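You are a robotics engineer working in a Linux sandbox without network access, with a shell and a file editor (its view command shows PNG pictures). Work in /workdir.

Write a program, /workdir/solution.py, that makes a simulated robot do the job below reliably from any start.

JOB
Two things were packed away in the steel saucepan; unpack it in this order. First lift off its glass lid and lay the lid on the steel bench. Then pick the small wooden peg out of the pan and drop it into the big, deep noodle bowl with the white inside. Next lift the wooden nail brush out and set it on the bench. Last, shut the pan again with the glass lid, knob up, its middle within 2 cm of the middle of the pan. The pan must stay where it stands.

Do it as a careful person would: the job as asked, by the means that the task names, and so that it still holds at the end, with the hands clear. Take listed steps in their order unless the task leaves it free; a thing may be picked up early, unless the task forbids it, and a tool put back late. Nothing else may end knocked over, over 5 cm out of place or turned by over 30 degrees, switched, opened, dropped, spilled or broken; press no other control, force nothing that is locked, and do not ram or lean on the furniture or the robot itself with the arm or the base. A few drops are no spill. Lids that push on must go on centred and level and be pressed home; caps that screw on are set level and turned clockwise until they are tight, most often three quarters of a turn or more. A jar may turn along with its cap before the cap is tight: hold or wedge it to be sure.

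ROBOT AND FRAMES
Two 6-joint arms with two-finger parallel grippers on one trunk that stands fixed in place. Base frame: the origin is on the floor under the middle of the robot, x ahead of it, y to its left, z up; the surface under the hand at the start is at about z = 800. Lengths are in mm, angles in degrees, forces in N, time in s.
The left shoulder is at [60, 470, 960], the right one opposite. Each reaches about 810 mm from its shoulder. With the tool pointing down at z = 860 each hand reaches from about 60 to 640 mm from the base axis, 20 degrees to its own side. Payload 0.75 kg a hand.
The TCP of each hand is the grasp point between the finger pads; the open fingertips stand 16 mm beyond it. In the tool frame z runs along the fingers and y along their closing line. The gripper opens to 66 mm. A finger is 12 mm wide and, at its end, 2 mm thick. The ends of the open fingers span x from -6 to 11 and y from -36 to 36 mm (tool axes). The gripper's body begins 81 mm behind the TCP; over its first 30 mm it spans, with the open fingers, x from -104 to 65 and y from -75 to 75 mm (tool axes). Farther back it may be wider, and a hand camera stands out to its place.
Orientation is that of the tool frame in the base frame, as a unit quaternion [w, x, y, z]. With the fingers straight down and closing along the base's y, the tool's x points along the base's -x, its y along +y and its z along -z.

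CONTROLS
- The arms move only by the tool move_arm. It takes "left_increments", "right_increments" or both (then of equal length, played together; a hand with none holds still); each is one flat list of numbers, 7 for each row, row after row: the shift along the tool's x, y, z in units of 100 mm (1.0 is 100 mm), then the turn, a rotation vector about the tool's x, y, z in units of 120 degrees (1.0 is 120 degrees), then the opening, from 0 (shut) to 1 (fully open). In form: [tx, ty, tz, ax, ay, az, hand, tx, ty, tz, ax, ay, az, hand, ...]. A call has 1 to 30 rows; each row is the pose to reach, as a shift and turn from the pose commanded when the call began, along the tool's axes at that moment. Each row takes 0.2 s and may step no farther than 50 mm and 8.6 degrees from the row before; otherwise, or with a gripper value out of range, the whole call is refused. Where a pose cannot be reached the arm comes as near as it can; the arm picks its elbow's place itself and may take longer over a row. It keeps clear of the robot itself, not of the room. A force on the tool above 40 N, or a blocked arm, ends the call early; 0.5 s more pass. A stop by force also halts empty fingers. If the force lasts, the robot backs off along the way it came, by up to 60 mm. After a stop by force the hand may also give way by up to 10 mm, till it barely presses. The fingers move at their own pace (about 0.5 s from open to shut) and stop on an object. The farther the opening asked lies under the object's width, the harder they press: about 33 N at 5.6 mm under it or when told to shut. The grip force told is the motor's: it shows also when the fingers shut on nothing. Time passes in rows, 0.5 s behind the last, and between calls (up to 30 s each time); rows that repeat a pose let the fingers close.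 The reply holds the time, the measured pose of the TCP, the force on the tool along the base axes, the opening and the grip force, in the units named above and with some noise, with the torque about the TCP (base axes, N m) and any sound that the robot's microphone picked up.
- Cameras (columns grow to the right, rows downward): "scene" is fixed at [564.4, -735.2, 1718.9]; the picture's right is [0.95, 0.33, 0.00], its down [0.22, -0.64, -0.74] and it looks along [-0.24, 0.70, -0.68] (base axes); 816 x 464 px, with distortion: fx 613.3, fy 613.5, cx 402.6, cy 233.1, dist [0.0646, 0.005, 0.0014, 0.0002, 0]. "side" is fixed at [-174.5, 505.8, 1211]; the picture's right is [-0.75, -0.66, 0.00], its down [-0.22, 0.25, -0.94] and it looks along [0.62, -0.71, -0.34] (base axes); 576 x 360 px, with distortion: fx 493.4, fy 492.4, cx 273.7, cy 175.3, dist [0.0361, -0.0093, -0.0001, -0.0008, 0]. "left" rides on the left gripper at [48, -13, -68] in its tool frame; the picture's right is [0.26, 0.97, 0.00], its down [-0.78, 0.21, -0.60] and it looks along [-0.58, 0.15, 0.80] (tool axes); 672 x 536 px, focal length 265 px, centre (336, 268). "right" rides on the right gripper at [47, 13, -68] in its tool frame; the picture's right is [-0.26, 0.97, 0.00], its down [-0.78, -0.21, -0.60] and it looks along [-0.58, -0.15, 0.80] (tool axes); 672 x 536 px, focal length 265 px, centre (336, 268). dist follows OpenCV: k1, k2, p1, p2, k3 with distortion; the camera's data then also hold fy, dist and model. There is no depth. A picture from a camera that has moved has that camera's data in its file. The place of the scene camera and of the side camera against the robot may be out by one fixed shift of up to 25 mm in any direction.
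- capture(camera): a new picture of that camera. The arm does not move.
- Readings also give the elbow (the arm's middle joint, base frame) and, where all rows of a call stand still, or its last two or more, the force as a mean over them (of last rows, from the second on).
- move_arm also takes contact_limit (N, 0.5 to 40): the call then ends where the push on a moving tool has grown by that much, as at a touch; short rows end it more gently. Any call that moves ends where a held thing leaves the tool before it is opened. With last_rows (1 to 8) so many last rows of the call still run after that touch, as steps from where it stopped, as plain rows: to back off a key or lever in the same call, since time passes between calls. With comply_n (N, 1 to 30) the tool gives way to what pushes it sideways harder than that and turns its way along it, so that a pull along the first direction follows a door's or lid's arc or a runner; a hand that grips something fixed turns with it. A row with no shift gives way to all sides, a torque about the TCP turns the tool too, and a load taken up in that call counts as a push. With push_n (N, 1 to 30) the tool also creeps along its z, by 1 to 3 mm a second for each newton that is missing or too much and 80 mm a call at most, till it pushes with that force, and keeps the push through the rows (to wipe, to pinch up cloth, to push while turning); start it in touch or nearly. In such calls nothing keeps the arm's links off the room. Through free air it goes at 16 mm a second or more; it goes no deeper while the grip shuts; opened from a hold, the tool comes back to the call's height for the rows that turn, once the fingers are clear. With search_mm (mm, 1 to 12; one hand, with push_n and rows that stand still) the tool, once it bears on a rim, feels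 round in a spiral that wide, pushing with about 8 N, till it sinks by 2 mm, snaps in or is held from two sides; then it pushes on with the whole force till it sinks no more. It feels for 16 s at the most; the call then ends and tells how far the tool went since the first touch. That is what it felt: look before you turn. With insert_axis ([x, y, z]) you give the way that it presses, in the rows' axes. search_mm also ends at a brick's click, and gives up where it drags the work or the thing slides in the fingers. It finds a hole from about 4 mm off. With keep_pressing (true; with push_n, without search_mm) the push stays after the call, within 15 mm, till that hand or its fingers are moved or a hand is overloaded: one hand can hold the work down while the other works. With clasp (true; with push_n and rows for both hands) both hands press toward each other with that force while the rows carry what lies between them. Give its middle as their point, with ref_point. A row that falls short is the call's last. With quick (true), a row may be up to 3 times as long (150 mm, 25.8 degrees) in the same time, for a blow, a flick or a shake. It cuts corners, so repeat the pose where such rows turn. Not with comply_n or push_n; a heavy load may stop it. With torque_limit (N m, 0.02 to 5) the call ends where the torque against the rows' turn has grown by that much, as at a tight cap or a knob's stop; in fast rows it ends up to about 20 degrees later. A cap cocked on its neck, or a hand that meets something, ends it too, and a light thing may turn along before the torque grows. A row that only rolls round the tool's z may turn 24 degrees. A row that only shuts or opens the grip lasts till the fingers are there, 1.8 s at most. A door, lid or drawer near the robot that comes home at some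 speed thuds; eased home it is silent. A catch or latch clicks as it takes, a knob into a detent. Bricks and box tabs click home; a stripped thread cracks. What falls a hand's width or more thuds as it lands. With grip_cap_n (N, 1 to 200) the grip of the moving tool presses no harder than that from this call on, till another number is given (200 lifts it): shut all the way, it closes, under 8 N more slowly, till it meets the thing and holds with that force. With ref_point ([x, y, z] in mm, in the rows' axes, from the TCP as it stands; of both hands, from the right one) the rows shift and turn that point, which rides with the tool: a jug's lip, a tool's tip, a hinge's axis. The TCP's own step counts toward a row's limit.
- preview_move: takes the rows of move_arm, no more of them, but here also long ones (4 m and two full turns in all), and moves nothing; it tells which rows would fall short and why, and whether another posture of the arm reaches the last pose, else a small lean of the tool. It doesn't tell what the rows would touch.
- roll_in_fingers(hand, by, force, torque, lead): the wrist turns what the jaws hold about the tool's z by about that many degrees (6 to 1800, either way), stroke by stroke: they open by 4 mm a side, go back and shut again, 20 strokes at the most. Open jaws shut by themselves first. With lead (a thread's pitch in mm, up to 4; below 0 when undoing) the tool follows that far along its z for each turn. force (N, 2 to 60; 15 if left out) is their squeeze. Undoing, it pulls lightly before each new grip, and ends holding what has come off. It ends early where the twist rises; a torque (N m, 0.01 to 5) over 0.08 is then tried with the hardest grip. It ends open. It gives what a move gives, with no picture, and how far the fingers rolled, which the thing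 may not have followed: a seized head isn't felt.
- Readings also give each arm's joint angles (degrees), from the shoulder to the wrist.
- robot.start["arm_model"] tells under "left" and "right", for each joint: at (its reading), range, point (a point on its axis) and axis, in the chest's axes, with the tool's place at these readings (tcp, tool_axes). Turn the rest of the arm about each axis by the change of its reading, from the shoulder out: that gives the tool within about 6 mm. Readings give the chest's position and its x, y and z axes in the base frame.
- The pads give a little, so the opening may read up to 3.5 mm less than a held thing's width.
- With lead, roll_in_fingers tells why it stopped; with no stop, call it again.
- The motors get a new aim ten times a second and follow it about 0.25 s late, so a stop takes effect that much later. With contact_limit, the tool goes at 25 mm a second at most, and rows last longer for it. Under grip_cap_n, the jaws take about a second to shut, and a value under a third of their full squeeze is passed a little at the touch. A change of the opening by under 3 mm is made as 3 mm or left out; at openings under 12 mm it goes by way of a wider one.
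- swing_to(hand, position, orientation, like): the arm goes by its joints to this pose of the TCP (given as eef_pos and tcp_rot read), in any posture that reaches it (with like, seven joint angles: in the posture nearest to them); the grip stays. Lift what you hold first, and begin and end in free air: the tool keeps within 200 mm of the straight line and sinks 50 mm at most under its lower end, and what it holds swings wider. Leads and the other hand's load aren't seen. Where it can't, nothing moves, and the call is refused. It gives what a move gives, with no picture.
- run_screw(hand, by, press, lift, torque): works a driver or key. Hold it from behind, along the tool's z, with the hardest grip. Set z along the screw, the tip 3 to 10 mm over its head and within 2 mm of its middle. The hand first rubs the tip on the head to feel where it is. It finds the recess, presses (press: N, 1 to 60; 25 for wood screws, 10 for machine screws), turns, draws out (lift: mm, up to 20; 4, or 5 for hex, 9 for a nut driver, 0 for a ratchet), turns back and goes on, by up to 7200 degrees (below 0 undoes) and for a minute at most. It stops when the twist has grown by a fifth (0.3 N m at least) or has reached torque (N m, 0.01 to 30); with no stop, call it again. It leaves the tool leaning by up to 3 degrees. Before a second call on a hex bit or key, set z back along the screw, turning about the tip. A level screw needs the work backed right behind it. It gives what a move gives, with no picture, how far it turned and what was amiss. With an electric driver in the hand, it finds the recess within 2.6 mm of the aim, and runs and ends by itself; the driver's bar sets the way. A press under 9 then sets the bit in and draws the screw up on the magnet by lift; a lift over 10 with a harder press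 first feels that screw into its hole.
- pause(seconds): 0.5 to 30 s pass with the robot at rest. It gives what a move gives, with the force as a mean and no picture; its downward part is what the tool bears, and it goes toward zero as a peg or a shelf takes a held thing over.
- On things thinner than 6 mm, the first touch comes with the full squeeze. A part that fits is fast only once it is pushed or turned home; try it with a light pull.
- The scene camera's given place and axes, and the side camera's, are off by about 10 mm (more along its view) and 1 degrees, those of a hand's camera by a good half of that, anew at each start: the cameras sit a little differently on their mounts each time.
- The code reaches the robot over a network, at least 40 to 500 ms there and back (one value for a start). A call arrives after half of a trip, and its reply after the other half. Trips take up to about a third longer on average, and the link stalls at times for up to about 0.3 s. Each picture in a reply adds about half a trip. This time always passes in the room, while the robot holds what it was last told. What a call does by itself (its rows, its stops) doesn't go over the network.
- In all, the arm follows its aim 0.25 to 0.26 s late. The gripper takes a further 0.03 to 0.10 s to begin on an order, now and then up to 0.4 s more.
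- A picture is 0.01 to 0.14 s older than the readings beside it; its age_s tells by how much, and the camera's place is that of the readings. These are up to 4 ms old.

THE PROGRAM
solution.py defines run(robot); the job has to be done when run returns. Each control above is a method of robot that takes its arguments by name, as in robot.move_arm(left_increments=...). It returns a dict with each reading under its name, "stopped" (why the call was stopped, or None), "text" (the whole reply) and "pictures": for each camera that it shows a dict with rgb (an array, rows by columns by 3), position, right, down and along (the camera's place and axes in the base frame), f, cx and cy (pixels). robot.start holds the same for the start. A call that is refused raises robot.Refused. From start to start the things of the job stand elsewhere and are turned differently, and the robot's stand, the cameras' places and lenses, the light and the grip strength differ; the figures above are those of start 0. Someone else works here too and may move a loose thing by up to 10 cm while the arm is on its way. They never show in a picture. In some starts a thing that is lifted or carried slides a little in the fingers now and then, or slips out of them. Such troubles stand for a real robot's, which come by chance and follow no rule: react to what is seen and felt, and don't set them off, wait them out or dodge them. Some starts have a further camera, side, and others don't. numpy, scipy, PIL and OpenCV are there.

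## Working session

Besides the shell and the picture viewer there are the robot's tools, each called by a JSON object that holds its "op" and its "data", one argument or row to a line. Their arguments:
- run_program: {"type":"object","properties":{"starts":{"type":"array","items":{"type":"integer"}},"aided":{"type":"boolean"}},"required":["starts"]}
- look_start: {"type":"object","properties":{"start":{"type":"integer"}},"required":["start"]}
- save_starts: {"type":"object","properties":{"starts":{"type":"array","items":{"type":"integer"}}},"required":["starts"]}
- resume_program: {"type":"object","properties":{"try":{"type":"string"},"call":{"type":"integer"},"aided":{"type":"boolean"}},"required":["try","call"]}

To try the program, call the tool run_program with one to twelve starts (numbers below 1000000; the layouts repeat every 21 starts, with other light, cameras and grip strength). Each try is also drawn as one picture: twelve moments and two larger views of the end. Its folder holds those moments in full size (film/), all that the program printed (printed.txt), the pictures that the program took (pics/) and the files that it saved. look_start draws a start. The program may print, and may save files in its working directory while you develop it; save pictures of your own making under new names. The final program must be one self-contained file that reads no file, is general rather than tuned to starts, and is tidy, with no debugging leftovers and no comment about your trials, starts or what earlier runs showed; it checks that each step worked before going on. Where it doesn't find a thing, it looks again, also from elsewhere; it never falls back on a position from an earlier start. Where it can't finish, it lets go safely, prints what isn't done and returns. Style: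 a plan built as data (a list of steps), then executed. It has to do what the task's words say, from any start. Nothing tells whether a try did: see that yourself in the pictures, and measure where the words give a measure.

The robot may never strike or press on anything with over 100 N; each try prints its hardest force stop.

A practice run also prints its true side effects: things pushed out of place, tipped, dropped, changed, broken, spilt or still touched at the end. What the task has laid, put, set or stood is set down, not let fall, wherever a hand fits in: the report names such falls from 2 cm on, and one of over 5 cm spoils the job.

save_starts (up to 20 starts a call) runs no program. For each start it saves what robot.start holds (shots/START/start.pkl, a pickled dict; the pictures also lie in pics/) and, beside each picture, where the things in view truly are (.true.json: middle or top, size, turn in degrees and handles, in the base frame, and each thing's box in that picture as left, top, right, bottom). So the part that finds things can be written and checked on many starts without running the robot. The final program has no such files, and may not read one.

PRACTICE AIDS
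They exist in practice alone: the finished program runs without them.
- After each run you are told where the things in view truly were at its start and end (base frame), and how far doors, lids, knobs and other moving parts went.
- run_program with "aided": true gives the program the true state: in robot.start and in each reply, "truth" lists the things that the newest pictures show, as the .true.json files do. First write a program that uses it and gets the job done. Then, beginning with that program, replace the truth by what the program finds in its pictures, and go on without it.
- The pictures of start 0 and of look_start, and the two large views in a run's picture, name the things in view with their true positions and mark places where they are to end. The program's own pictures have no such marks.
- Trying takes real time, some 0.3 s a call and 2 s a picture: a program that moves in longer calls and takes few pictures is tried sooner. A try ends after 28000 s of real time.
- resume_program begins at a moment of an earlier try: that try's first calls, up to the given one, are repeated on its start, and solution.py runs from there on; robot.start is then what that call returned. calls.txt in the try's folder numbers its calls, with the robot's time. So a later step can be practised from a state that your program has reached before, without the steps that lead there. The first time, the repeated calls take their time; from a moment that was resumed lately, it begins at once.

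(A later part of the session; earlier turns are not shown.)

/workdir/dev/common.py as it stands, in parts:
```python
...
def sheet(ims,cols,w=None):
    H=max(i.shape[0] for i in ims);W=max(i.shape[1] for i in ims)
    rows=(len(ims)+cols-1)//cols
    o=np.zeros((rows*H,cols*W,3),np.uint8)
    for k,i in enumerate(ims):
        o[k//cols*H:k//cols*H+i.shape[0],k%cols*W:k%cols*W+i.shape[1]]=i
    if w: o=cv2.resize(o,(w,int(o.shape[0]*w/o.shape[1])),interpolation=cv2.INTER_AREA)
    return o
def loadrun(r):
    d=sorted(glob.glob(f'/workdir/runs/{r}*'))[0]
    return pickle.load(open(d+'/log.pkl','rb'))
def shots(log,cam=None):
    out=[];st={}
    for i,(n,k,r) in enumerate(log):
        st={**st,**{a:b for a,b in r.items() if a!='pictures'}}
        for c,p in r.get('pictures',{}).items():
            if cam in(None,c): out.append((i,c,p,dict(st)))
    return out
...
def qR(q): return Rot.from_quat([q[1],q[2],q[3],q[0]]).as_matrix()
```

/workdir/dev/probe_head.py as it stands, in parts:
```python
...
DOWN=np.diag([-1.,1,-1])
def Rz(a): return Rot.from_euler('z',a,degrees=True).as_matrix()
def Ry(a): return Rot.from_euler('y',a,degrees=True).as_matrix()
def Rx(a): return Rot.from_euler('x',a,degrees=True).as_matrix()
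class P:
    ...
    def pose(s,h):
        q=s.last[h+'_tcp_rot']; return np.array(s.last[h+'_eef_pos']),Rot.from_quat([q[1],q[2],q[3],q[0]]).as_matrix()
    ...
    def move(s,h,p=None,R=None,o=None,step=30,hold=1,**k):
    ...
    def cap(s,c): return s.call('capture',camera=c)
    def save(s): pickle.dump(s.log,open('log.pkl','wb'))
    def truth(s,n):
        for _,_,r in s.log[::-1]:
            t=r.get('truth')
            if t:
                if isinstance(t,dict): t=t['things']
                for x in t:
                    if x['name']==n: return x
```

View /workdir/v/a.png

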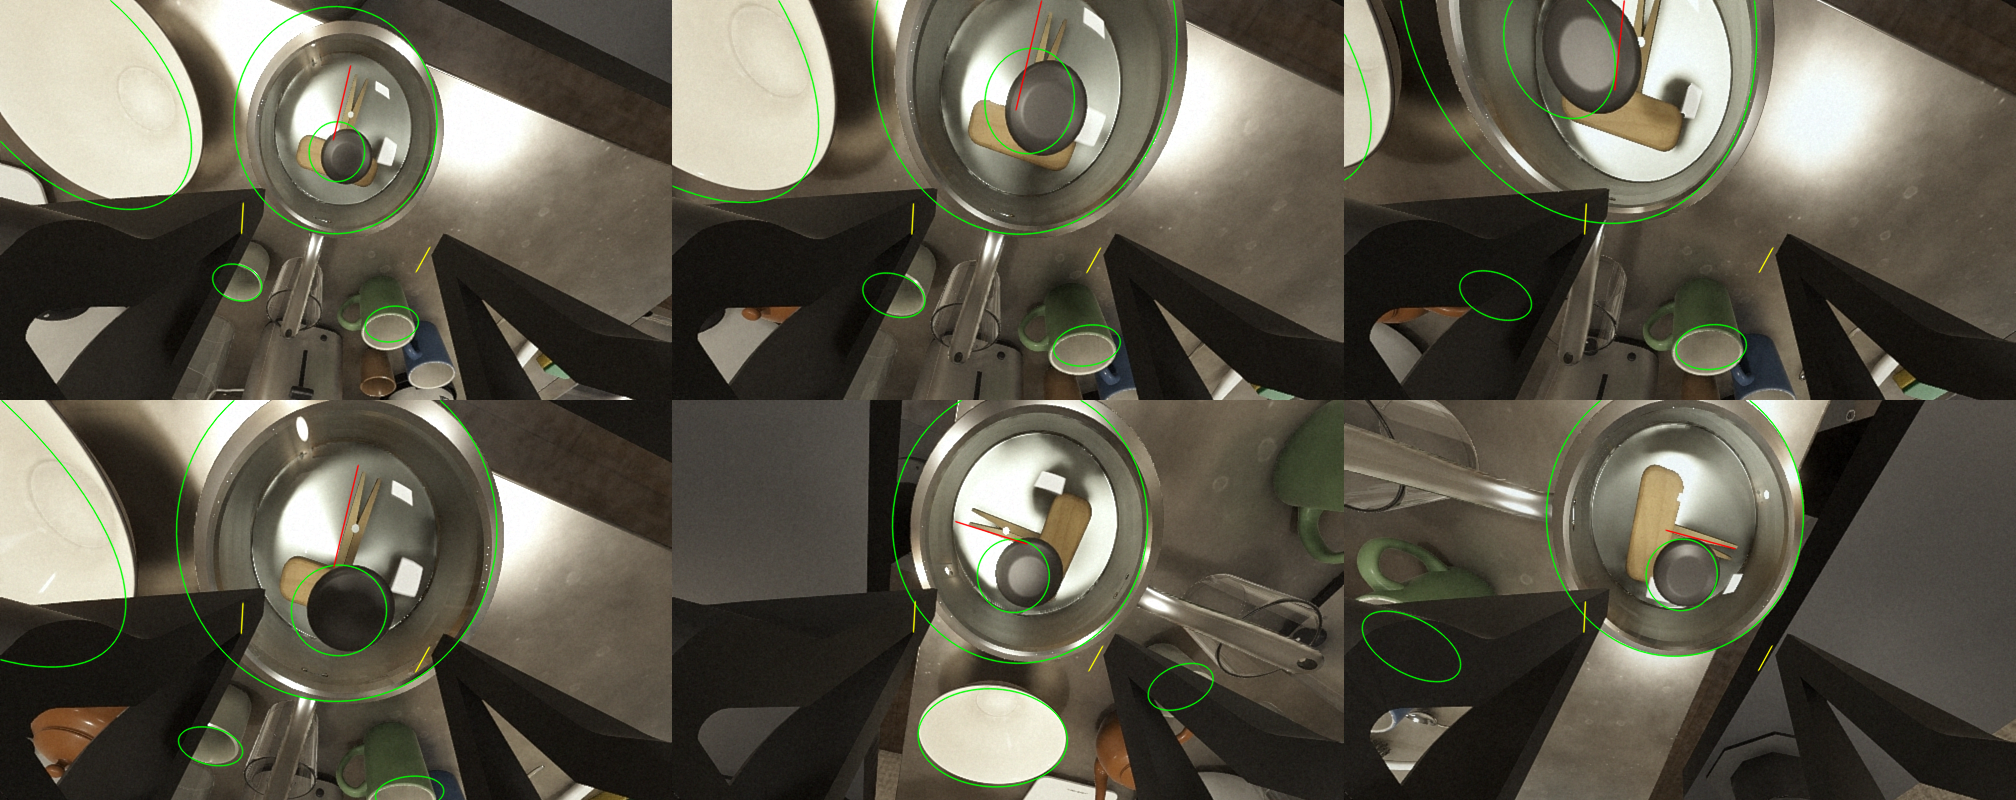

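```bash
cd /workdir; cat >> dev/probe_head.py <<'E'
    def go(s,h,p,R,o=None,n=3,tol=1.5,**k):
        for i in range(n):
            s.move(h,p,R,o,**k)
            if np.linalg.norm(s.pose(h)[0]-p)<tol: break
    def tr(s,*names):
        for n in names:
            t=s.truth(n); print('   TRUE',n,t['centre'],t['yaw'],t['tilt'],t['foot_top_z'],t.get('handles'))
E
cat dev/probe_head.py > solution.py; cat >> solution.py <<'E'
def run(robot):
    s=P(robot)
    try: job(s)
    finally: s.save()
def job(s):
    A=np.array
    k=A(s.truth('saucepan lid')['handles'][0])
    h='left'
    s.move('right',[250,-450,1100],DOWN)
    s.go(h,k+[-30,0,150],DOWN,n=1); s.cap(h)
    s.go(h,k+[0,0,45],DOWN); s.cap(h)
    s.go(h,k+[0,0,2],DOWN,step=15); s.cap(h)
    s.move(h,o=0,hold=3); s.cap(h); s.tr('saucepan lid'); s.cap('side')
    s.move(h,k+[0,0,50],DOWN,step=10); s.cap(h); s.tr('saucepan lid'); s.cap('side')
    spot=k+[45,215,0]
    s.go(h,spot+[0,0,40],DOWN,n=2); s.cap(h); s.tr('saucepan lid')
    s.go(h,spot+[0,0,-70],DOWN,n=2); s.cap(h); s.tr('saucepan lid')
    r=s.move(h,spot+[0,0,-120],DOWN,step=5,contact_limit=6); print(r['text'][:300]); s.cap(h); s.tr('saucepan lid')
    s.move(h,o=1,hold=3); s.cap(h); s.tr('saucepan lid')
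    s.move(h,spot+[-30,0,50],DOWN); s.cap(h); s.cap('scene')
    peg=A(s.truth('bag peg')['centre'])+[0,-4,0]
    s.go(h,k+[-30,0,150],DOWN,n=1); s.cap(h)
    s.go(h,k+[-30,0,60],DOWN,n=1); s.cap(h)
    s.go(h,peg+[5,0,110],DOWN,o=.55); s.cap(h)
    s.go(h,peg+[5,0,50],DOWN,step=15); s.cap(h); s.cap('side')
    r=s.move(h,peg+[5,0,0],DOWN,step=5,contact_limit=6); print(r['text'][:300]); s.cap(h); s.cap('side'); s.cap('scene'); s.tr('saucepan','bag peg','nail brush')
    s.move(h,s.pose(h)[0]+[0,0,4],DOWN)
    s.move(h,o=0,hold=3); s.cap(h); s.tr('bag peg')
    s.move(h,peg+[0,0,125],DOWN,step=10); s.cap(h); s.tr('saucepan','bag peg','nail brush')
    b=A(s.truth('noodle bowl')['centre'])
    d=b[:2]-[60,470]; az=np.degrees(np.arctan2(d[1],d[0]))
    R=Rz(az)@Ry(-35)@DOWN
    s.go(h,b+[0,0,110],R,n=2); s.cap(h); s.tr('bag peg')
    s.go(h,b+[0,0,45],R,n=2); s.cap(h); s.cap('scene')
    r=s.move(h,o=.7,hold=3); print(r['text'][-200:])
    s.go(h,b+[0,0,130],R,n=1); s.cap(h); s.tr('bag peg')
    br=A(s.truth('nail brush')['centre'])
    R=Rz(-90)@DOWN
    s.go(h,br+[0,0,130],R,o=.85); s.cap(h)
    s.go(h,br+[0,0,55],R,step=15); s.cap(h)
    s.go(h,br+[0,0,10],R,step=8,n=2); s.cap(h); s.cap('side'); s.cap('scene')
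    s.move(h,o=0,hold=3); s.cap(h); s.tr('nail brush')
    s.move(h,br+[0,0,130],R,step=12); s.cap(h); s.tr('saucepan','nail brush')
    sp2=A([spot[0],spot[1]+190,817.])
    s.go(h,sp2+[0,0,140],DOWN,n=1)
    s.go(h,sp2+[0,0,35],DOWN,n=2); s.cap(h)
    s.move(h,sp2+[0,0,-10],DOWN,step=5,contact_limit=6); s.cap(h); s.tr('nail brush')
    s.move(h,o=1,hold=3)
    s.move(h,sp2+[0,0,140],DOWN); s.cap(h); s.tr('nail brush')
    k2=A(s.truth('saucepan lid')['handles'][0])
    s.go(h,k2+[0,0,55],DOWN); s.cap(h)
    s.go(h,k2+[0,0,2],DOWN,step=15)
    s.move(h,o=0,hold=3)
    s.move(h,k2+[0,0,150],DOWN,step=15); s.cap(h); s.tr('saucepan lid')
    s.go(h,k+[0,0,45],DOWN); s.cap(h); s.tr('saucepan lid')
    s.go(h,k+[0,0,20],DOWN); s.cap(h); s.tr('saucepan lid')
    s.move(h,k+[0,0,-20],DOWN,step=5,contact_limit=6); s.cap(h); s.tr('saucepan lid')
    s.move(h,o=1,hold=3)
    s.move(h,k+[-20,0,140],DOWN); s.cap(h); s.tr('saucepan lid','saucepan')
E
```

```text
(no output)
```

{"op": "run_program", "data": {
  "starts": [2],
  "aided": true
}}

```text
start 2: the program ran to its end; ended at 117 s after 105 calls; force stops 0; side effects: none; picture: runs/004_start2/film.png
truly, at the start (base frame, mm): saucepan lid middle [323.0, 150.0, 920.0], turned 0.0 degrees; steel bench top [420.0, -50.0, 800.0], turned -90.0 degrees; bag peg middle [300.0, 154.0, 813.0], turned -90.0 degrees; noodle bowl middle [328.0, -165.0, 842.0], turned 7.0 degrees; nail brush middle [351.0, 150.0, 828.0], turned -90.0 degrees; saucepan middle [409.0, 150.0, 858.0], turned 0.0 degrees; bag peg's sprung half middle [305.0, 146.0, 813.0], turned to -0.0 degrees (shut 0.0, open 15.0); mug middle [550.0, 275.0, 847.0], turned -70.0 degrees; tumbler middle [550.0, 150.0, 846.0], turned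 -90.0 degrees; teapot lid middle [570.0, -58.0, 903.0], turned 80.0 degrees; handleless tea cup middle [535.0, 65.0, 839.0], turned -90.0 degrees; teapot middle [570.0, -60.0, 847.0], turned 80.0 degrees; mug middle [610.0, 390.0, 847.0], turned -120.0 degrees; toaster cancel button middle [650.0, 220.0, 838.0], slid to -0.0 (shut 0.0, open 2.0); toaster browning dial middle [647.0, 160.0, 838.0], turned to 100.0 degrees (shut 0.0, open 250.0); handleless tea cup middle [705.0, 345.0, 839.0], turned -90.0 degrees
truly, at the end (base frame, mm): saucepan lid middle [318.0, 146.0, 923.0], turned -1.0 degrees; steel bench top [420.0, -50.0, 800.0], turned -90.0 degrees; bag peg middle [294.0, 154.0, 813.0], turned -90.0 degrees; noodle bowl middle [328.0, -165.0, 842.0], turned 7.0 degrees; nail brush middle [358.0, 557.0, 817.0], turned 0.0 degrees; saucepan middle [411.0, 149.0, 858.0], turned 0.0 degrees; bag peg's sprung half middle [299.0, 146.0, 813.0], turned to -0.0 degrees (shut 0.0, open 15.0); slice of bread middle [379.0, -580.0, 813.0]; bread plate middle [380.0, -580.0, 808.0], turned -90.0 degrees; handleless tea cup middle [535.0, 65.0, 839.0], turned -90.0 degrees; tumbler middle [551.0, 150.0, 846.0], turned -90.0 degrees; mug middle [550.0, 275.0, 847.0], turned -70.0 degrees; teapot lid middle [570.0, -58.0, 903.0], turned 80.0 degrees; teapot middle [570.0, -60.0, 847.0], turned 80.0 degrees; toaster browning dial middle [647.0, 160.0, 838.0], turned to 100.0 degrees (shut 0.0, open 250.0); toaster cancel button middle [650.0, 220.0, 838.0], slid to -0.0 (shut 0.0, open 2.0)
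truly, parts that move: bag peg's sprung half turns from 0 (shut) to 15 (open) degrees: -0 at the start, -0 to -0 on the way, -0 at the end; toaster cancel button slides from 0 (shut) to 2 (open) mm: -0 at the start, -0 to -0 on the way, -0 at the end; toaster browning dial turns from 0 (shut) to 250 (open) degrees: 100 at the start, 100 to 100 on the way, 100 at the end; top bench unit drawer slides from 0 (shut) to 605 (open) mm: 0 at the start, 0 to 0 on the way, 0 at the end; rice cooker heat dial turns from 210 (shut) to 0 (open) degrees: 210 at the start, 210 to 210 on the way, 210 at the end; kitchen scale tare button slides from 0 (shut) to 2 (open) mm: -0 at the start, -0 to -0 on the way, -0 at the end; left bench cupboard door turns from 0 (shut) to 108 (open) degrees: 0 at the start, 0 to 0 on the way, 0 at the end; kettle switch turns from 0 (shut) to 14 (open) degrees: 0 at the start, 0 to 0 on the way, 0 at the end
[363.9 553.6 950.3] rv [-0.2  1.1 -0.3] F [1.6, 0.8, -10.1] gap 66.0 0.1 None []
   TRUE nail brush [358.0, 557.0, 817.0] 0.0 0 [800.0, 834.0] None
-> [369. 367. 907.] t 93.5 p [368.3 371.1 916.3] rv [ 0.7 -1.5  0. ] F [-11.1, 5.2, 0.7] gap 66.0 0.1 None []
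-> [369. 367. 907.] t 94.6 p [369.5 367.2 907.6] rv [0.2 0.  0.2] F [-11.0, 3.3, 0.1] gap 66.0 0.0 None []
-> [369. 367. 854.] t 96.4 p [374.  364.2 857.3] rv [-0.1 -0.7  0. ] F [1.7, 0.5, 6.4] gap 66.0 0.2 None []
-> [369. 367. 854.] t 97.5 p [369.  365.2 853.3] rv [-0.3  0.  -0.5] F [-0.1, -1.8, 4.1] gap 66.0 0.0 None []
-> [369. 367. 854.] t 98.5 p [369.7 367.3 853. ] rv [-0.2  0.1 -0.1] F [2.5, -1.6, 2.8] gap 66.0 0.0 None []
-> [369.7 367.3 853. ] t 100.2 p [368.8 368.3 852.5] rv [0.  0.1 0.5] F [5.2, -0.8, 4.4] gap 37.1 33.1 None []
-> [ 369.  367. 1002.] t 103.0 p [367.8 367.3 988.2] rv [0.9 2.6 0.1] F [2.7, -0.9, -13.4] gap 37.1 33.2 None []
   TRUE saucepan lid [368.0, 367.0, 965.0] -1.0 2 [932.0, 998.0] [[368.0, 366.0, 988.0]]
-> [321. 150. 988.] t 105.8 p [318.8 153.1 996.2] rv [-0.2 -1.7 -0.2] F [-9.1, 14.4, -8.6] gap 37.1 32.5 None []
-> [321. 150. 988.] t 106.8 p [320.4 148.9 988.3] rv [ 0.2 -0.3 -0.3] F [-11.7, 11.8, -8.9] gap 37.1 32.8 None []
   TRUE saucepan lid [319.0, 143.0, 965.0] -1.0 1 [933.0, 997.0] [[319.0, 143.0, 988.0]]
-> [321. 150. 963.] t 108.1 p [322.3 148.  967.3] rv [ 0.  -0.5 -0.1] F [0.6, -1.8, 3.4] gap 37.1 32.4 None []
-> [321. 150. 963.] t 109.2 p [321.2 149.3 961.1] rv [-0.5  0.   0.3] F [-4.1, 3.8, -1.1] gap 37.1 32.9 None []
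-> [321. 150. 963.] t 110.2 p [320.1 150.9 961.2] rv [ 0.1  0.5 -0.1] F [-8.1, 8.2, -5.7] gap 37.1 32.7 None []
   TRUE saucepan lid [318.0, 145.0, 938.0] -1.0 1 [906.0, 969.0] [[318.0, 145.0, 961.0]]
-> [321. 150. 923.] t 111.7 p [319.7 152.2 957.8] rv [ 0.5  0.5 -0.2] F [-7.2, 8.9, -7.5] gap 37.1 32.8 stopped in row 3 (left hand): the force on the tool changed by as much as was asked; the commanded pose now lies on the row's line, as far along as the tool got []
   TRUE saucepan lid [318.0, 147.0, 935.0] -1.0 1 [904.0, 966.0] [[318.0, 147.0, 958.0]]
-> [319.7 152.2 957.8] t 114.4 p [319.4 152.1 958. ] rv [0.3 0.6 0. ] F [-3.3, 5.0, -3.1] gap 66.0 0.1 None []
-> [ 301.  150. 1083.] t 116.3 p [ 304.7  148.8 1075.3] rv [1.4 0.7 0. ] F [1.5, -0.1, -7.9] gap 66.0 0.0 None []
   TRUE saucepan lid [318.0, 146.0, 923.0] -1.0 0 [893.0, 953.0] [[318.0, 146.0, 946.0]]
   TRUE saucepan [411.0, 149.0, 858.0] 0.0 3 [798.0, 918.0] [[517.0, 148.0, 901.0]]
```

```bash
cd /workdir; grep -E '^(->|   TRUE|sound|stopp)' runs/004_start2/printed.txt | sed -e 's/None \[\]//' -e 's/(left hand): the force.*/FORCE/' -e 's/  */ /g' | head -84 | cut -c1-170; python3 - <<'E'
import sys; sys.path.insert(0,'dev')
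from common import *
L=loadrun('004')
S=shots(L,'left')
print([(j,s[3]['time']) for j,s in enumerate(S)])
save('v/a.png',sheet([S[i][2]['rgb'][:400] for i in [4,6,10,11,13,14,15,16,17]],3))
S=shots(L,'side')
save('v/b.png',sheet([s[2]['rgb'] for s in S[1:]],3))
E
```

```text
-> [ 250 -450 1100] t 3.7 p [ 254.2 -451.1 1097.7] rv [ 0.8 0.1 -0.1] F [11.0, 2.7, 6.1] gap 66.0 0.1 
-> [ 291. 150. 1093.] t 5.8 p [ 290.4 152.2 1094.4] rv [-0.3 -0.5 0.1] F [-9.0, 13.3, -10.5] gap 66.0 0.1 
-> [321. 150. 988.] t 7.8 p [321.7 147.3 991.8] rv [-0.1 -0.3 -0.2] F [0.0, -2.2, 6.5] gap 66.0 0.1 
-> [321. 150. 988.] t 8.9 p [320.4 149.6 986.6] rv [0.3 0. 0.1] F [0.9, -1.7, 5.4] gap 66.0 0.1 
-> [321. 150. 988.] t 9.9 p [321.4 150.5 985.8] rv [0.3 0. 0.1] F [-2.2, 0.6, 1.3] gap 66.0 0.0 
-> [321. 150. 945.] t 11.6 p [321.1 151.4 949.6] rv [-0.5 0.1 0.1] F [0.1, -1.1, 6.9] gap 66.0 0.1 
-> [321. 150. 945.] t 12.7 p [321.3 150. 944.3] rv [-0.1 0. 0.2] F [1.8, 0.0, 6.2] gap 66.0 0.1 
-> [321.3 150. 944.3] t 14.6 p [321.3 150. 943.8] rv [-0.1 0. 0.1] F [2.6, -2.4, 9.7] gap 37.4 33.1 
 TRUE saucepan lid [323.0, 145.0, 920.0] 0.0 4 [883.0, 958.0] [[321.0, 145.0, 943.0]]
-> [321. 150. 993.] t 16.9 p [320.3 150.8 971.7] rv [ 1.9 1.7 -0.1] F [0.4, 0.2, -11.8] gap 37.4 33.2 
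 TRUE saucepan lid [321.0, 147.0, 948.0] 0.0 5 [909.0, 986.0] [[320.0, 145.0, 971.0]]
-> [366. 365. 983.] t 19.8 p [366.3 362.5 986.8] rv [-1.1 0.6 -0.3] F [15.0, -6.6, 0.0] gap 37.4 33.2 
-> [366. 365. 983.] t 20.8 p [366.7 366. 983.5] rv [-0.5 -0.1 0.1] F [15.6, -5.0, -1.4] gap 37.4 32.8 
 TRUE saucepan lid [371.0, 366.0, 960.0] 1.0 5 [920.0, 1000.0] [[369.0, 365.0, 983.0]]
-> [366. 365. 873.] t 22.7 p [369. 364.7 884.1] rv [-0.8 -1.9 0.3] F [1.0, -1.6, 4.9] gap 37.4 33.3 
-> [366. 365. 873.] t 23.8 p [365.9 365.2 873.1] rv [ 0.3 -0.3 -0.1] F [-2.0, 1.1, 0.9] gap 37.4 33.9 
 TRUE saucepan lid [370.0, 365.0, 849.0] 0.0 5 [808.0, 890.0] [[368.0, 363.0, 872.0]]
-> [366. 365. 823.] t 25.4 p [364.7 365.3 862.7] rv [ 0.7 0.7 -0.1] F [-2.5, 1.0, -6.0] gap 37.4 32.7 stopped in row 4 FORCE
 TRUE saucepan lid [368.0, 365.0, 839.0] 0.0 5 [799.0, 879.0] [[367.0, 364.0, 862.0]]
-> [364.7 365.3 862.7] t 28.1 p [364.2 365.5 862.9] rv [ 0.8 0.9 -0.1] F [-2.4, 0.4, -0.7] gap 66.0 0.1 
 TRUE saucepan lid [369.0, 367.0, 829.0] -1.0 0 [800.0, 858.0] [[369.0, 367.0, 852.0]]
-> [336. 365. 993.] t 30.2 p [335.4 367.7 988.2] rv [0.3 0.9 0. ] F [3.1, 0.7, -9.3] gap 66.0 0.1 
-> [ 291. 150. 1093.] t 33.3 p [ 286.2 150.7 1101.5] rv [-0.6 -1.7 0.1] F [-8.3, 13.0, -8.5] gap 66.0 0.1 
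-> [ 291. 150. 1003.] t 35.2 p [ 291.9 148.9 1008. ] rv [-0.1 -0.3 -0.2] F [-0.3, -1.9, 7.9] gap 66.0 0.1 
-> [305. 150. 923.] t 36.8 p [305.6 149. 923.7] rv [ 0. -0.2 -0.2] F [0.8, -1.4, 6.8] gap 36.0 0.0 
-> [305. 150. 863.] t 39.0 p [303.9 150.2 861.8] rv [0.1 0.3 0.1] F [0.9, -2.5, 7.1] gap 36.0 0.1 
-> [305. 150. 863.] t 40.0 p [304.4 150.7 861.6] rv [0.1 0.3 0.1] F [-4.1, 2.0, 3.4] gap 36.0 0.0 
-> [305. 150. 863.] t 41.1 p [305.3 150.7 861.3] rv [0. 0.1 0.2] F [-1.0, 2.9, 3.5] gap 36.0 0.1 
-> [305. 150. 813.] t 43.0 p [305.5 150.8 854.9] rv [0.2 0.1 0.2] F [-0.7, 1.3, -4.2] gap 36.0 0.0 stopped in row 3 FORCE
 TRUE saucepan [409.0, 149.0, 858.0] 0.0 3 [799.0, 918.0] [[516.0, 149.0, 901.0]]
 TRUE bag peg [300.0, 154.0, 813.0] -90.0 3 [806.0, 820.0] None
 TRUE nail brush [351.0, 149.0, 828.0] -90.0 3 [810.0, 846.0] None
-> [305.5 150.8 858.9] t 44.7 p [304. 152.8 854.9] rv [ 0.8 0.6 -0.2] F [0.1, -0.8, -6.1] gap 36.0 0.1 
-> [304. 152.8 854.9] t 46.3 p [304.3 152.9 855.4] rv [ 0.8 0.5 -0.2] F [0.6, -0.1, -6.9] gap 0.0 25.5 
 TRUE bag peg [300.0, 154.0, 813.0] -90.0 3 [806.0, 820.0] None
-> [300. 150. 938.] t 49.2 p [300.1 151.8 933.3] rv [0.8 0.5 0. ] F [1.7, -1.1, -8.3] gap 0.0 25.3 
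 TRUE saucepan [409.0, 149.0, 858.0] 0.0 3 [799.0, 918.0] [[516.0, 149.0, 901.0]]
 TRUE bag peg [300.0, 154.0, 813.0] -90.0 3 [806.0, 820.0] None
 TRUE nail brush [351.0, 149.0, 828.0] -90.0 3 [810.0, 846.0] None
-> [ 328. -165. 952.] t 52.6 p [ 331.8 -165.7 977.3] rv [-20.8 -32.9 -64.5] F [-12.5, 30.3, -6.0] gap 0.0 25.4 
-> [ 328. -165. 952.] t 53.7 p [ 327.9 -165.1 953.9] rv [-20.5 -31.2 -65.2] F [2.6, -5.2, 5.7] gap 0.0 25.8 
 TRUE bag peg [300.0, 154.0, 813.0] -90.0 3 [806.0, 820.0] None
-> [ 328. -165. 887.] t 55.4 p [ 327.4 -166.7 886.8] rv [-20.6 -30.9 -65.2] F [2.4, -5.3, 5.8] gap 0.0 26.0 
-> [ 328. -165. 887.] t 56.4 p [ 326.3 -165. 882.2] rv [-20.5 -30.6 -65.2] F [3.8, -8.8, 4.2] gap 0.0 25.3 
-> [ 326.3 -165. 882.2] t 59.4 p [ 326.7 -164.8 881.3] rv [-20.2 -30.5 -65.3] F [1.0, -1.1, 1.2] gap 45.9 0.0 
-> [ 328. -165. 972.] t 61.0 p [ 326.4 -164.5 960.4] rv [-20. -29.8 -64.7] F [-7.9, 18.9, -6.8] gap 45.9 0.1 
 TRUE bag peg [300.0, 154.0, 813.0] -90.0 3 [806.0, 820.0] None
-> [351. 149. 958.] t 64.3 p [350.7 146.8 954.3] rv [ -1.3 0.1 -89.9] F [11.9, -13.9, -1.0] gap 55.8 0.1 
-> [351. 149. 958.] t 65.3 p [352.3 151.7 957.6] rv [ 0.1 0.4 -89.9] F [12.4, -12.3, -0.4] gap 55.8 0.0 
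-> [351. 149. 958.] t 66.4 p [349.9 149.6 957.9] rv [ 0.1 0.4 -89.9] F [4.0, -2.9, -4.8] gap 55.8 0.0 
-> [351. 149. 883.] t 68.5 p [352.9 145.4 899. ] rv [ -0. -2.4 -90. ] F [1.2, -1.5, 6.5] gap 55.8 0.0 
-> [351. 149. 883.] t 69.8 p [351.1 148.6 883.5] rv [ -0. -0.5 -90.5] F [0.6, -2.4, 6.3] gap 55.8 0.0 
-> [351. 149. 838.] t 72.0 p [351.4 148.3 839.3] rv [ -0. -0.1 -90. ] F [-0.1, -1.6, 9.7] gap 55.8 0.0 
-> [351. 149. 838.] t 73.0 p [351.7 147.8 838.9] rv [ -0.1 -0.4 -90. ] F [2.6, -3.8, 9.3] gap 55.8 0.1 
-> [351.7 147.8 838.9] t 75.3 p [351.6 148.4 837.4] rv [ 0. -0.1 -89.8] F [1.6, -2.9, 8.5] gap 35.0 33.2 
 TRUE nail brush [350.0, 149.0, 828.0] -90.0 3 [809.0, 846.0] None
-> [351. 149. 958.] t 78.6 p [348.6 151.8 935.4] rv [ 0.1 3.4 -89.8] F [0.7, 0.5, -9.3] gap 35.0 33.1 
 TRUE saucepan [411.0, 149.0, 858.0] 0.0 3 [798.0, 918.0] [[517.0, 148.0, 901.0]]
 TRUE nail brush [347.0, 153.0, 926.0] -90.0 2 [907.0, 945.0] None
-> [366. 555. 957.] t 82.5 p [366. 551.5 961. ] rv [-2.1 -1.3 -0.3] F [-11.8, -4.9, -5.7] gap 35.0 33.5 
-> [366. 555. 852.] t 84.1 p [369.6 557.3 855.6] rv [-0.2 -0.6 0.3] F [1.4, 0.7, 6.5] gap 35.0 33.2 
-> [366. 555. 852.] t 85.2 p [365.5 554.3 851.9] rv [ 0.1 -0.1 0. ] F [-0.9, -0.3, 4.1] gap 35.0 33.2 
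-> [366. 555. 807.] t 87.4 p [365.6 554.8 829.2] rv [0. 0.2 0.2] F [0.7, -0.2, -4.2] gap 35.0 33.0 stopped in row 7 FORCE
 TRUE nail brush [358.0, 557.0, 817.0] 0.0 1 [800.0, 835.0] None
-> [365.6 554.8 829.2] t 89.2 p [363.5 553.9 829.4] rv [-0.2 1. 0.3] F [1.1, 1.2, -3.9] gap 66.0 0.1 
-> [366. 555. 957.] t 91.0 p [363.9 553.6 950.3] rv [-0.2 1.1 -0.3] F [1.6, 0.8, -10.1] gap 66.0 0.1 
 TRUE nail brush [358.0, 557.0, 817.0] 0.0 0 [800.0, 834.0] None
-> [369. 367. 907.] t 93.5 p [368.3 371.1 916.3] rv [ 0.7 -1.5 0. ] F [-11.1, 5.2, 0.7] gap 66.0 0.1 
-> [369. 367. 907.] t 94.6 p [369.5 367.2 907.6] rv [0.2 0. 0.2] F [-11.0, 3.3, 0.1] gap 66.0 0.0 
-> [369. 367. 854.] t 96.4 p [374. 364.2 857.3] rv [-0.1 -0.7 0. ] F [1.7, 0.5, 6.4] gap 66.0 0.2 
-> [369. 367. 854.] t 97.5 p [369. 365.2 853.3] rv [-0.3 0. -0.5] F [-0.1, -1.8, 4.1] gap 66.0 0.0 
-> [369. 367. 854.] t 98.5 p [369.7 367.3 853. ] rv [-0.2 0.1 -0.1] F [2.5, -1.6, 2.8] gap 66.0 0.0 
-> [369.7 367.3 853. ] t 100.2 p [368.8 368.3 852.5] rv [0. 0.1 0.5] F [5.2, -0.8, 4.4] gap 37.1 33.1 
-> [ 369. 367. 1002.] t 103.0 p [367.8 367.3 988.2] rv [0.9 2.6 0.1] F [2.7, -0.9, -13.4] gap 37.1 33.2 
 TRUE saucepan lid [368.0, 367.0, 965.0] -1.0 2 [932.0, 998.0] [[368.0, 366.0, 988.0]]
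-> [321. 150. 988.] t 105.8 p [318.8 153.1 996.2] rv [-0.2 -1.7 -0.2] F [-9.1, 14.4, -8.6] gap 37.1 32.5 
-> [321. 150. 988.] t 106.8 p [320.4 148.9 988.3] rv [ 0.2 -0.3 -0.3] F [-11.7, 11.8, -8.9] gap 37.1 32.8 
 TRUE saucepan lid [319.0, 143.0, 965.0] -1.0 1 [933.0, 997.0] [[319.0, 143.0, 988.0]]
-> [321. 150. 963.] t 108.1 p [322.3 148. 967.3] rv [ 0. -0.5 -0.1] F [0.6, -1.8, 3.4] gap 37.1 32.4 
-> [321. 150. 963.] t 109.2 p [321.2 149.3 961.1] rv [-0.5 0. 0.3] F [-4.1, 3.8, -1.1] gap 37.1 32.9 
-> [321. 150. 963.] t 110.2 p [320.1 150.9 961.2] rv [ 0.1 0.5 -0.1] F [-8.1, 8.2, -5.7] gap 37.1 32.7 
 TRUE saucepan lid [318.0, 145.0, 938.0] -1.0 1 [906.0, 969.0] [[318.0, 145.0, 961.0]]
-> [321. 150. 923.] t 111.7 p [319.7 152.2 957.8] rv [ 0.5 0.5 -0.2] F [-7.2, 8.9, -7.5] gap 37.1 32.8 stopped in row 3 FORCE
 TRUE saucepan lid [318.0, 147.0, 935.0] -1.0 1 [904.0, 966.0] [[318.0, 147.0, 958.0]]
[(0, 0.0), (1, 5.8), (2, 9.9), (3, 12.7), (4, 14.6), (5, 16.9), (6, 20.8), (7, 23.8), (8, 25.4), (9, 28.1), (10, 30.2), (11, 33.3), (12, 35.2), (13, 36.8), (14, 41.1), (15, 43.0), (16, 46.3), (17, 49.2), (18, 53.7), (19, 56.4), (20, 61.0), (21, 66.4), (22, 69.8), (23, 73.0), (24, 75.3), (25, 78.6), (26, 85.2), (27, 87.4), (28, 91.0), (29, 94.6), (30, 103.0), (31, 106.8), (32, 110.2), (33, 111.7), (34, 116.3)]
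```

View /workdir/v/a.png

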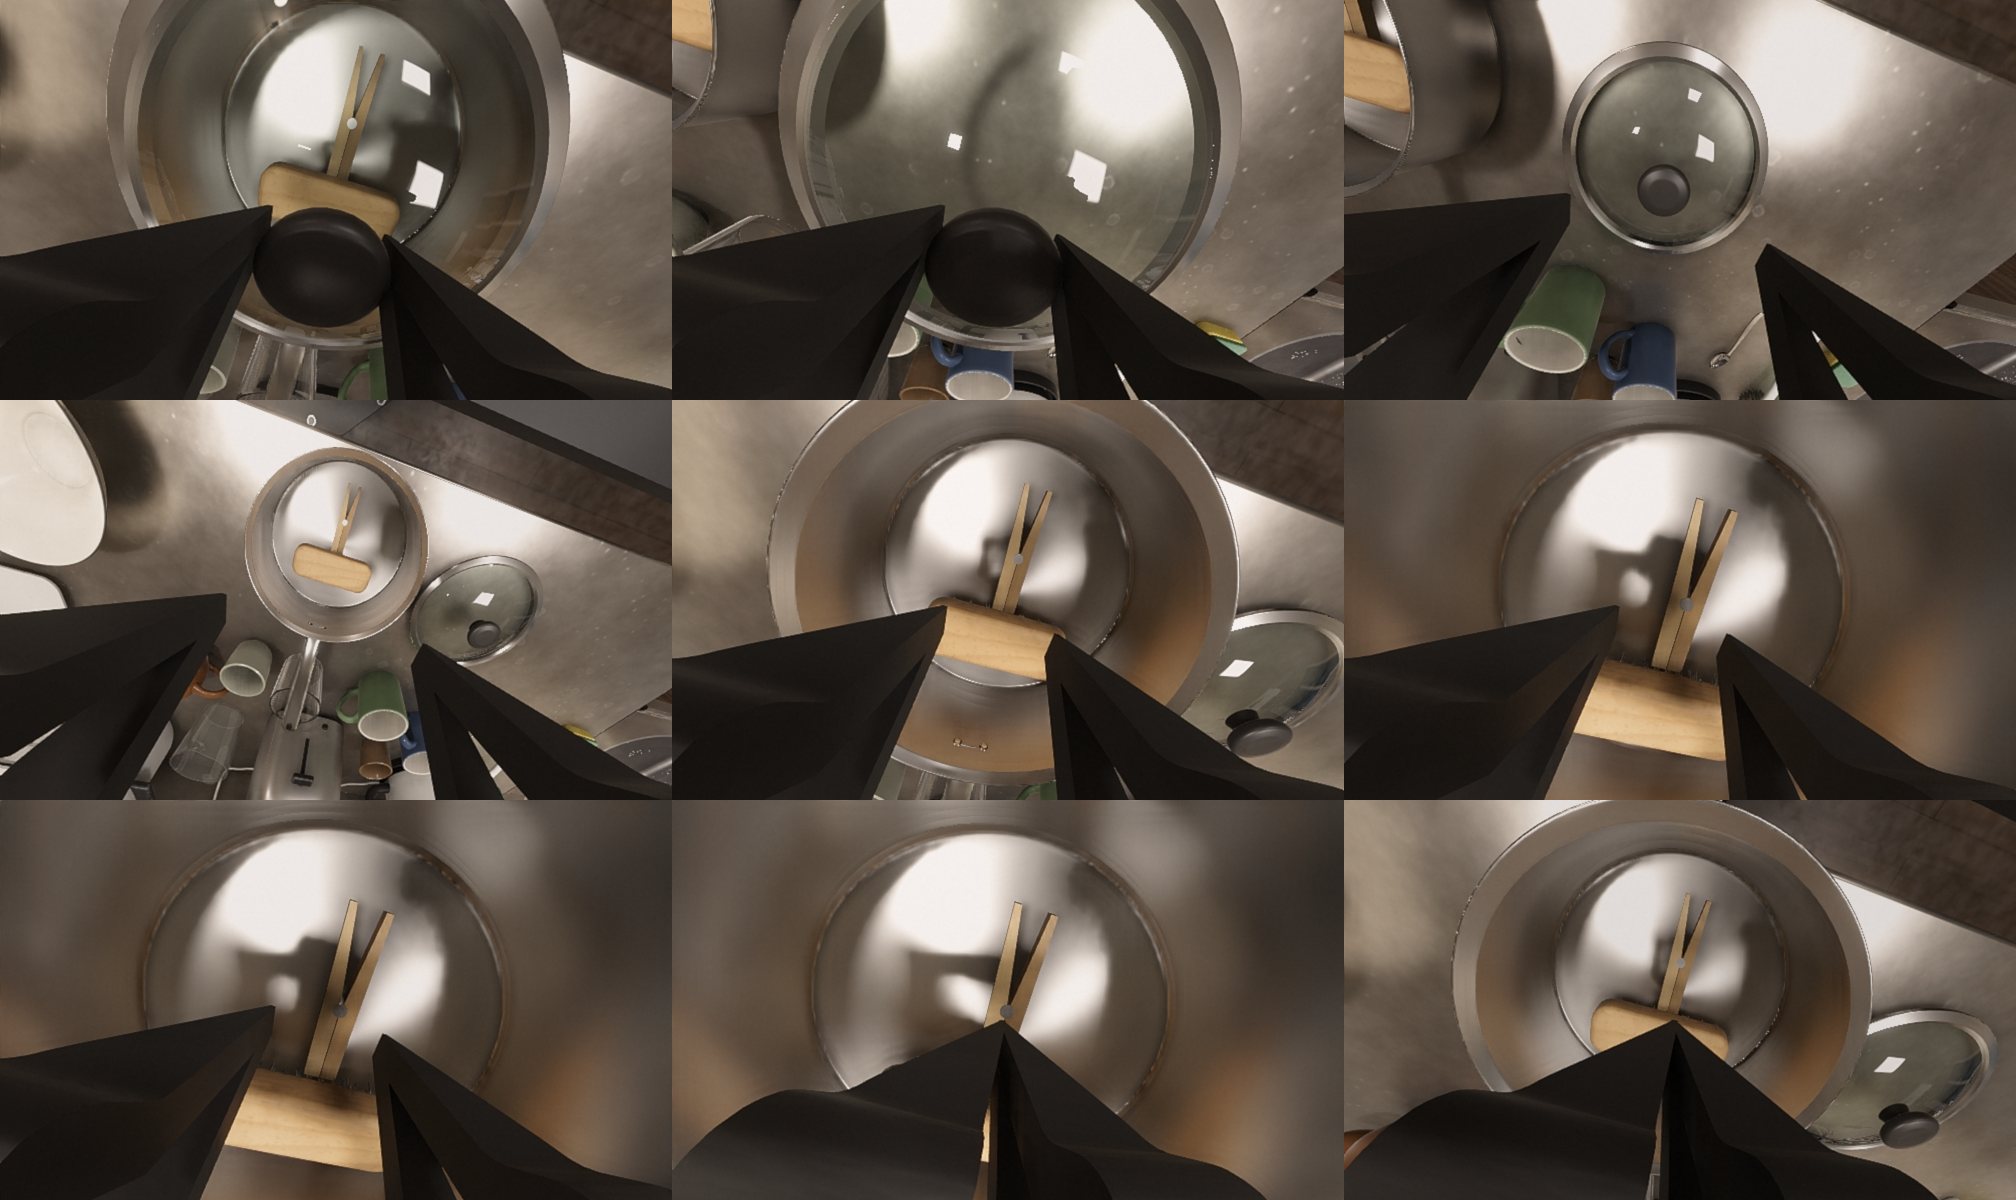

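View /workdir/v/b.png

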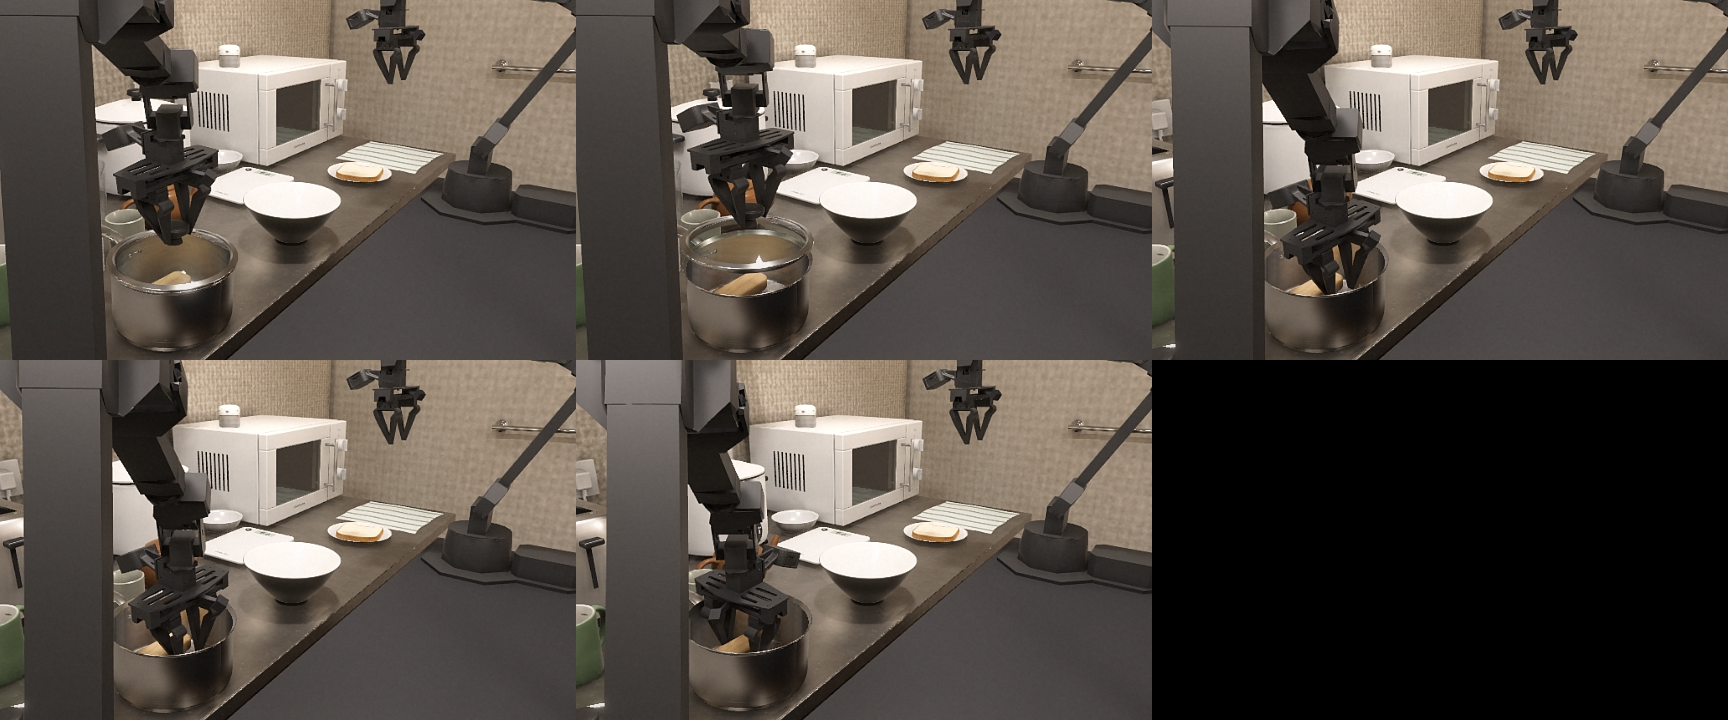

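```bash
cd /workdir; cat > dev/kin.py <<'E'
import numpy as np
from scipy.spatial.transform import Rotation as Rot
IDX=[0,1,3,4,5,6]
class Kin:
    def __init__(s,m,chest=(0,0,960)):
        s.at=np.radians(np.array(m['at'])[IDX]);s.pt=np.array(m['point'])[IDX]+chest;s.ax=np.array(m['axis'])[IDX];s.ax/=np.linalg.norm(s.ax,axis=1)[:,None]
        s.tcp=np.array(m['tcp'])+chest;s.R=Rot.from_matrix(np.array(m['tool_axes']).T).as_matrix()
    def fk(s,q):
        R=np.eye(3);t=np.zeros(3);A=[];P=[]
        for a,p,d in zip(s.ax,s.pt,q-s.at):
            A.append(R@a);P.append(R@p+t)
            r=Rot.from_rotvec(a*d).as_matrix();t=t+R@(p-r@p);R=R@r
        x=R@s.tcp+t;A=np.array(A);J=np.r_[np.cross(A,x-np.array(P)).T,A.T]
        return x,R@s.R,J
    def ik(s,p,R,q):
        q=q.copy()
        for i in range(30):
            x,r,J=s.fk(q);e=np.r_[p-x,Rot.from_matrix(R@r.T).as_rotvec()]
            q+=np.clip(np.linalg.solve(J,e),-.3,.3)
            if abs(e).max()<1e-5:break
        return q
E
cat > dev/fric.py <<'E'
import sys; sys.path.insert(0,'/workdir/dev')
from common import *; from kin import *
np.set_printoptions(precision=2,suppress=True,linewidth=200)
def table(run,h='left',verbose=True):
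    L=loadrun(run);st=L[0][2];K=Kin(st['arm_model'][h])
    p=np.array(st[h+'_eef_pos']);R=qR(st[h+'_tcp_rot']);qo=K.at;out=[]
    for n,k,r in L[1:]:
        if n!='move_arm' or h+'_increments' not in k: continue
        if r['stopped']: break
        row=np.array(k[h+'_increments'][-7:]);p=p+R@row[:3]*100;R=R@Rot.from_rotvec(row[3:6]*120,degrees=True).as_matrix()
        q=np.radians(np.array(r[h+'_joint angles'])[IDX]);x,Rm,J=K.fk(q)
        qm=K.ik(np.array(r[h+'_eef_pos']),qR(r[h+'_tcp_rot']),q)
        qc=K.ik(p,R,q);tau=J.T@np.r_[np.array(r[h+'_ft_force'])/1000,r[h+'_wrist_torque']]
        if verbose: print('dq',np.round(np.degrees(qm-qo),1),'lag',np.degrees(qc-qm),'tau',tau,'fk',np.round(x-r[h+'_eef_pos'],1))
        out.append((np.degrees(qm-qo),np.degrees(qc-qm),tau));qo=qm
    return np.array(out)
if __name__=='__main__':
    a=table('003',verbose=False);b=table('004')
    for o in(a,b):
        for j in range(6):
            c=np.polyfit(o[:,1,j],o[:,2,j],1);print(j,c,'%.2f'%np.std(o[:,2,j]-np.polyval(c,o[:,1,j])),end=' | ')
        print()
E
python3 dev/fric.py
```

```text
dq [ 19.8   7.4 -13.5  -0.2   5.1  19.8] lag [ 0.07  0.87 -0.85  0.1   0.62 -0.03] tau [-0.16  1.54  5.23  0.01  2.8  -0.05] fk [ 0.2 -0.   0.3]
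dq [ -3.1   5.   12.9  -0.  -17.7  -3.4] lag [-0.13  0.52  0.36  0.26  0.07 -0.06] tau [ 0.5  -2.26 -1.97  0.25  0.04  0.08] fk [ 0.4  0.2 -0.4]
dq [-0.1  0.1  0.9 -0.  -0.4  0.3] lag [-0.33  0.31  0.38  0.48 -0.01 -0.42] tau [ 0.15 -1.79 -1.68  0.04  0.02 -0.  ] fk [-0.2  0.2 -0.3]
dq [-0.2  0.   0.1 -0.  -0.1 -0.2] lag [-0.35  0.08  0.27  0.7   0.07 -0.59] tau [ 0.53 -0.77 -0.09  0.17  0.19  0.02] fk [-0.1  0.3 -0. ]
dq [-0.3  1.2  5.5  0.6 -7.2 -0.5] lag [ 0.03  0.7   0.32  0.33 -0.31 -0.3 ] tau [ 0.32 -2.47 -1.86 -0.02  0.19 -0.06] fk [-0.1 -0.1  0.3]
dq [ 0.3  0.6  0.1 -0.3 -0.6  0.5] lag [ 0.1   0.68  0.2   0.25 -0.09 -0.44] tau [-0.6  -2.16 -1.68 -0.14  0.19  0.02] fk [0.1 0.2 0.1]
dq [-0.   0.   0.1  0.  -0.1 -0.1] lag [ 0.1   0.65  0.14  0.25 -0.   -0.32] tau [-0.27 -3.89 -3.62 -0.02 -0.53  0.07] fk [-0.   0.4  0.1]
dq [ 0.   0.1 -5.6  0.   8.2 -0.2] lag [ 0.12 -1.65 -0.79  0.15  0.64 -0.13] tau [-0.16  4.46  2.92 -0.11 -0.53 -0.02] fk [-0.4  0.1 -0.6]
dq [-32.2 -18.2  20.3   1.2  -4.5 -32.7] lag [-0.07 -1.48  0.19 -0.18 -0.35  0.11] tau [ 0.43  0.87 -4.09  0.2  -2.82 -0.01] fk [-0.1  0.1 -0.3]
dq [-0.1 -0.3  0.9 -0.9 -1.1  0.6] lag [ 0.39 -1.35  0.15 -0.6  -0.17  0.58] tau [-0.09  1.27 -3.76  0.08 -2.84  0.  ] fk [-0.3  0.3  0.1]
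dq [  0.3   7.6  12.   -0.2 -21.5   0.5] lag [ 0.39  0.74  0.01 -0.9  -0.01  0.62] tau [ 0.27 -1.27 -1.34  0.36  0.11  0.12] fk [-0.2 -0.1  0.1]
dq [ 0.4  1.9  0.1 -0.7 -0.1  0.4] lag [ 0.13  0.89 -0.17 -0.34  0.23  0.15] tau [-0.14 -0.22  0.52 -0.02  0.33  0.01] fk [-0.1 -0.2 -0.1]
0 [-1.33  0.32] 0.25 | 1 [-0.18  0.67] 1.40 | 2 [-5.34  0.86] 3.17 | 3 [-0.33  0.  ] 0.12 | 4 [-4.81  0.12] 2.25 | 5 [ 0.   -0.01] 0.03 | 
0 [-0.68  0.09] 0.30 | 1 [-1.63 -0.43] 1.56 | 2 [-5.57 -0.85] 1.41 | 3 [-0.12  0.07] 0.13 | 4 [ 2.87 -0.4 ] 1.13 | 5 [0.04 0.02] 0.05 | 
```

```bash
cd /workdir; cat dev/probe_head.py > solution.py; cat >> solution.py <<'E'
def run(robot):
    s=P(robot)
    try: job(s)
    finally: s.save(); print('\n'*3000)
def job(s):
    A=np.array
    k=A(s.truth('saucepan lid')['handles'][0])
    rng=np.random.default_rng(1)
    s.move('right',[250,-450,1100],DOWN)
    for h,sg in(('right',-1),('left',1)):
        for i in range(40):
            p=A([rng.uniform(250,430),sg*rng.uniform(130,500),rng.uniform(1020,1180)])
            s.move(h,p,Rz(rng.uniform(-50,50))@Ry(rng.uniform(-20,10))@Rx(rng.uniform(-12,12))@DOWN,step=40,hold=0 if i%2 else 2)
    h='left'
    print('=====')
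    s.go(h,k+[-30,0,150],DOWN,n=1); s.cap(h)
    s.go(h,k+[0,0,45],DOWN); s.cap(h)
    s.go(h,k+[0,0,2],DOWN,step=15)
    s.move(h,o=0,hold=3); s.cap(h); s.tr('saucepan lid')
    s.move(h,k+[0,0,70],DOWN,step=10)
    spot=k+[45,215,0]
    s.go(h,spot+[0,0,40],DOWN,n=1)
    s.go(h,spot+[0,0,-70],DOWN,n=1)
    def down(n,d=4):
        for i in range(n):
            s.move(h,s.pose(h)[0]+[0,0,-d],hold=1)
    down(12); s.cap(h); s.tr('saucepan lid')
    s.move(h,o=1,hold=3); s.cap(h); s.tr('saucepan lid')
    s.move(h,spot+[-30,0,50],DOWN); s.cap(h)
    peg=A(s.truth('bag peg')['centre'])+[0,-4,0]
    s.go(h,k+[-30,0,150],DOWN,n=1); s.cap(h)
    s.go(h,k+[-30,0,60],DOWN,n=1); s.cap(h)
    s.go(h,peg+[10,0,110],DOWN,o=.5); s.cap(h)
    s.go(h,peg+[10,0,50],DOWN,step=15,n=1); s.cap(h)
    down(13); s.cap(h); s.cap('side'); s.cap('scene'); s.tr('saucepan','bag peg','nail brush')
    s.move(h,s.pose(h)[0]+[0,0,12],DOWN)
    s.move(h,o=0,hold=3); s.cap(h); s.tr('bag peg')
    s.move(h,peg+[0,0,145],DOWN,step=10); s.cap(h); s.tr('saucepan','bag peg','nail brush')
    b=A(s.truth('noodle bowl')['centre'])
    d=b[:2]-[60,470]; az=np.degrees(np.arctan2(d[1],d[0]))
    R=Rz(az)@Ry(-35)@DOWN
    s.go(h,b+[0,0,110],R,n=2); s.cap(h); s.tr('bag peg')
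    s.go(h,b+[0,0,45],R,n=2); s.cap(h); s.cap('scene')
    r=s.move(h,o=.7,hold=3); print(r['text'][-200:])
    s.go(h,b+[0,0,130],R,n=1); s.cap(h); s.tr('bag peg')
E
```

```text
(no output)
```

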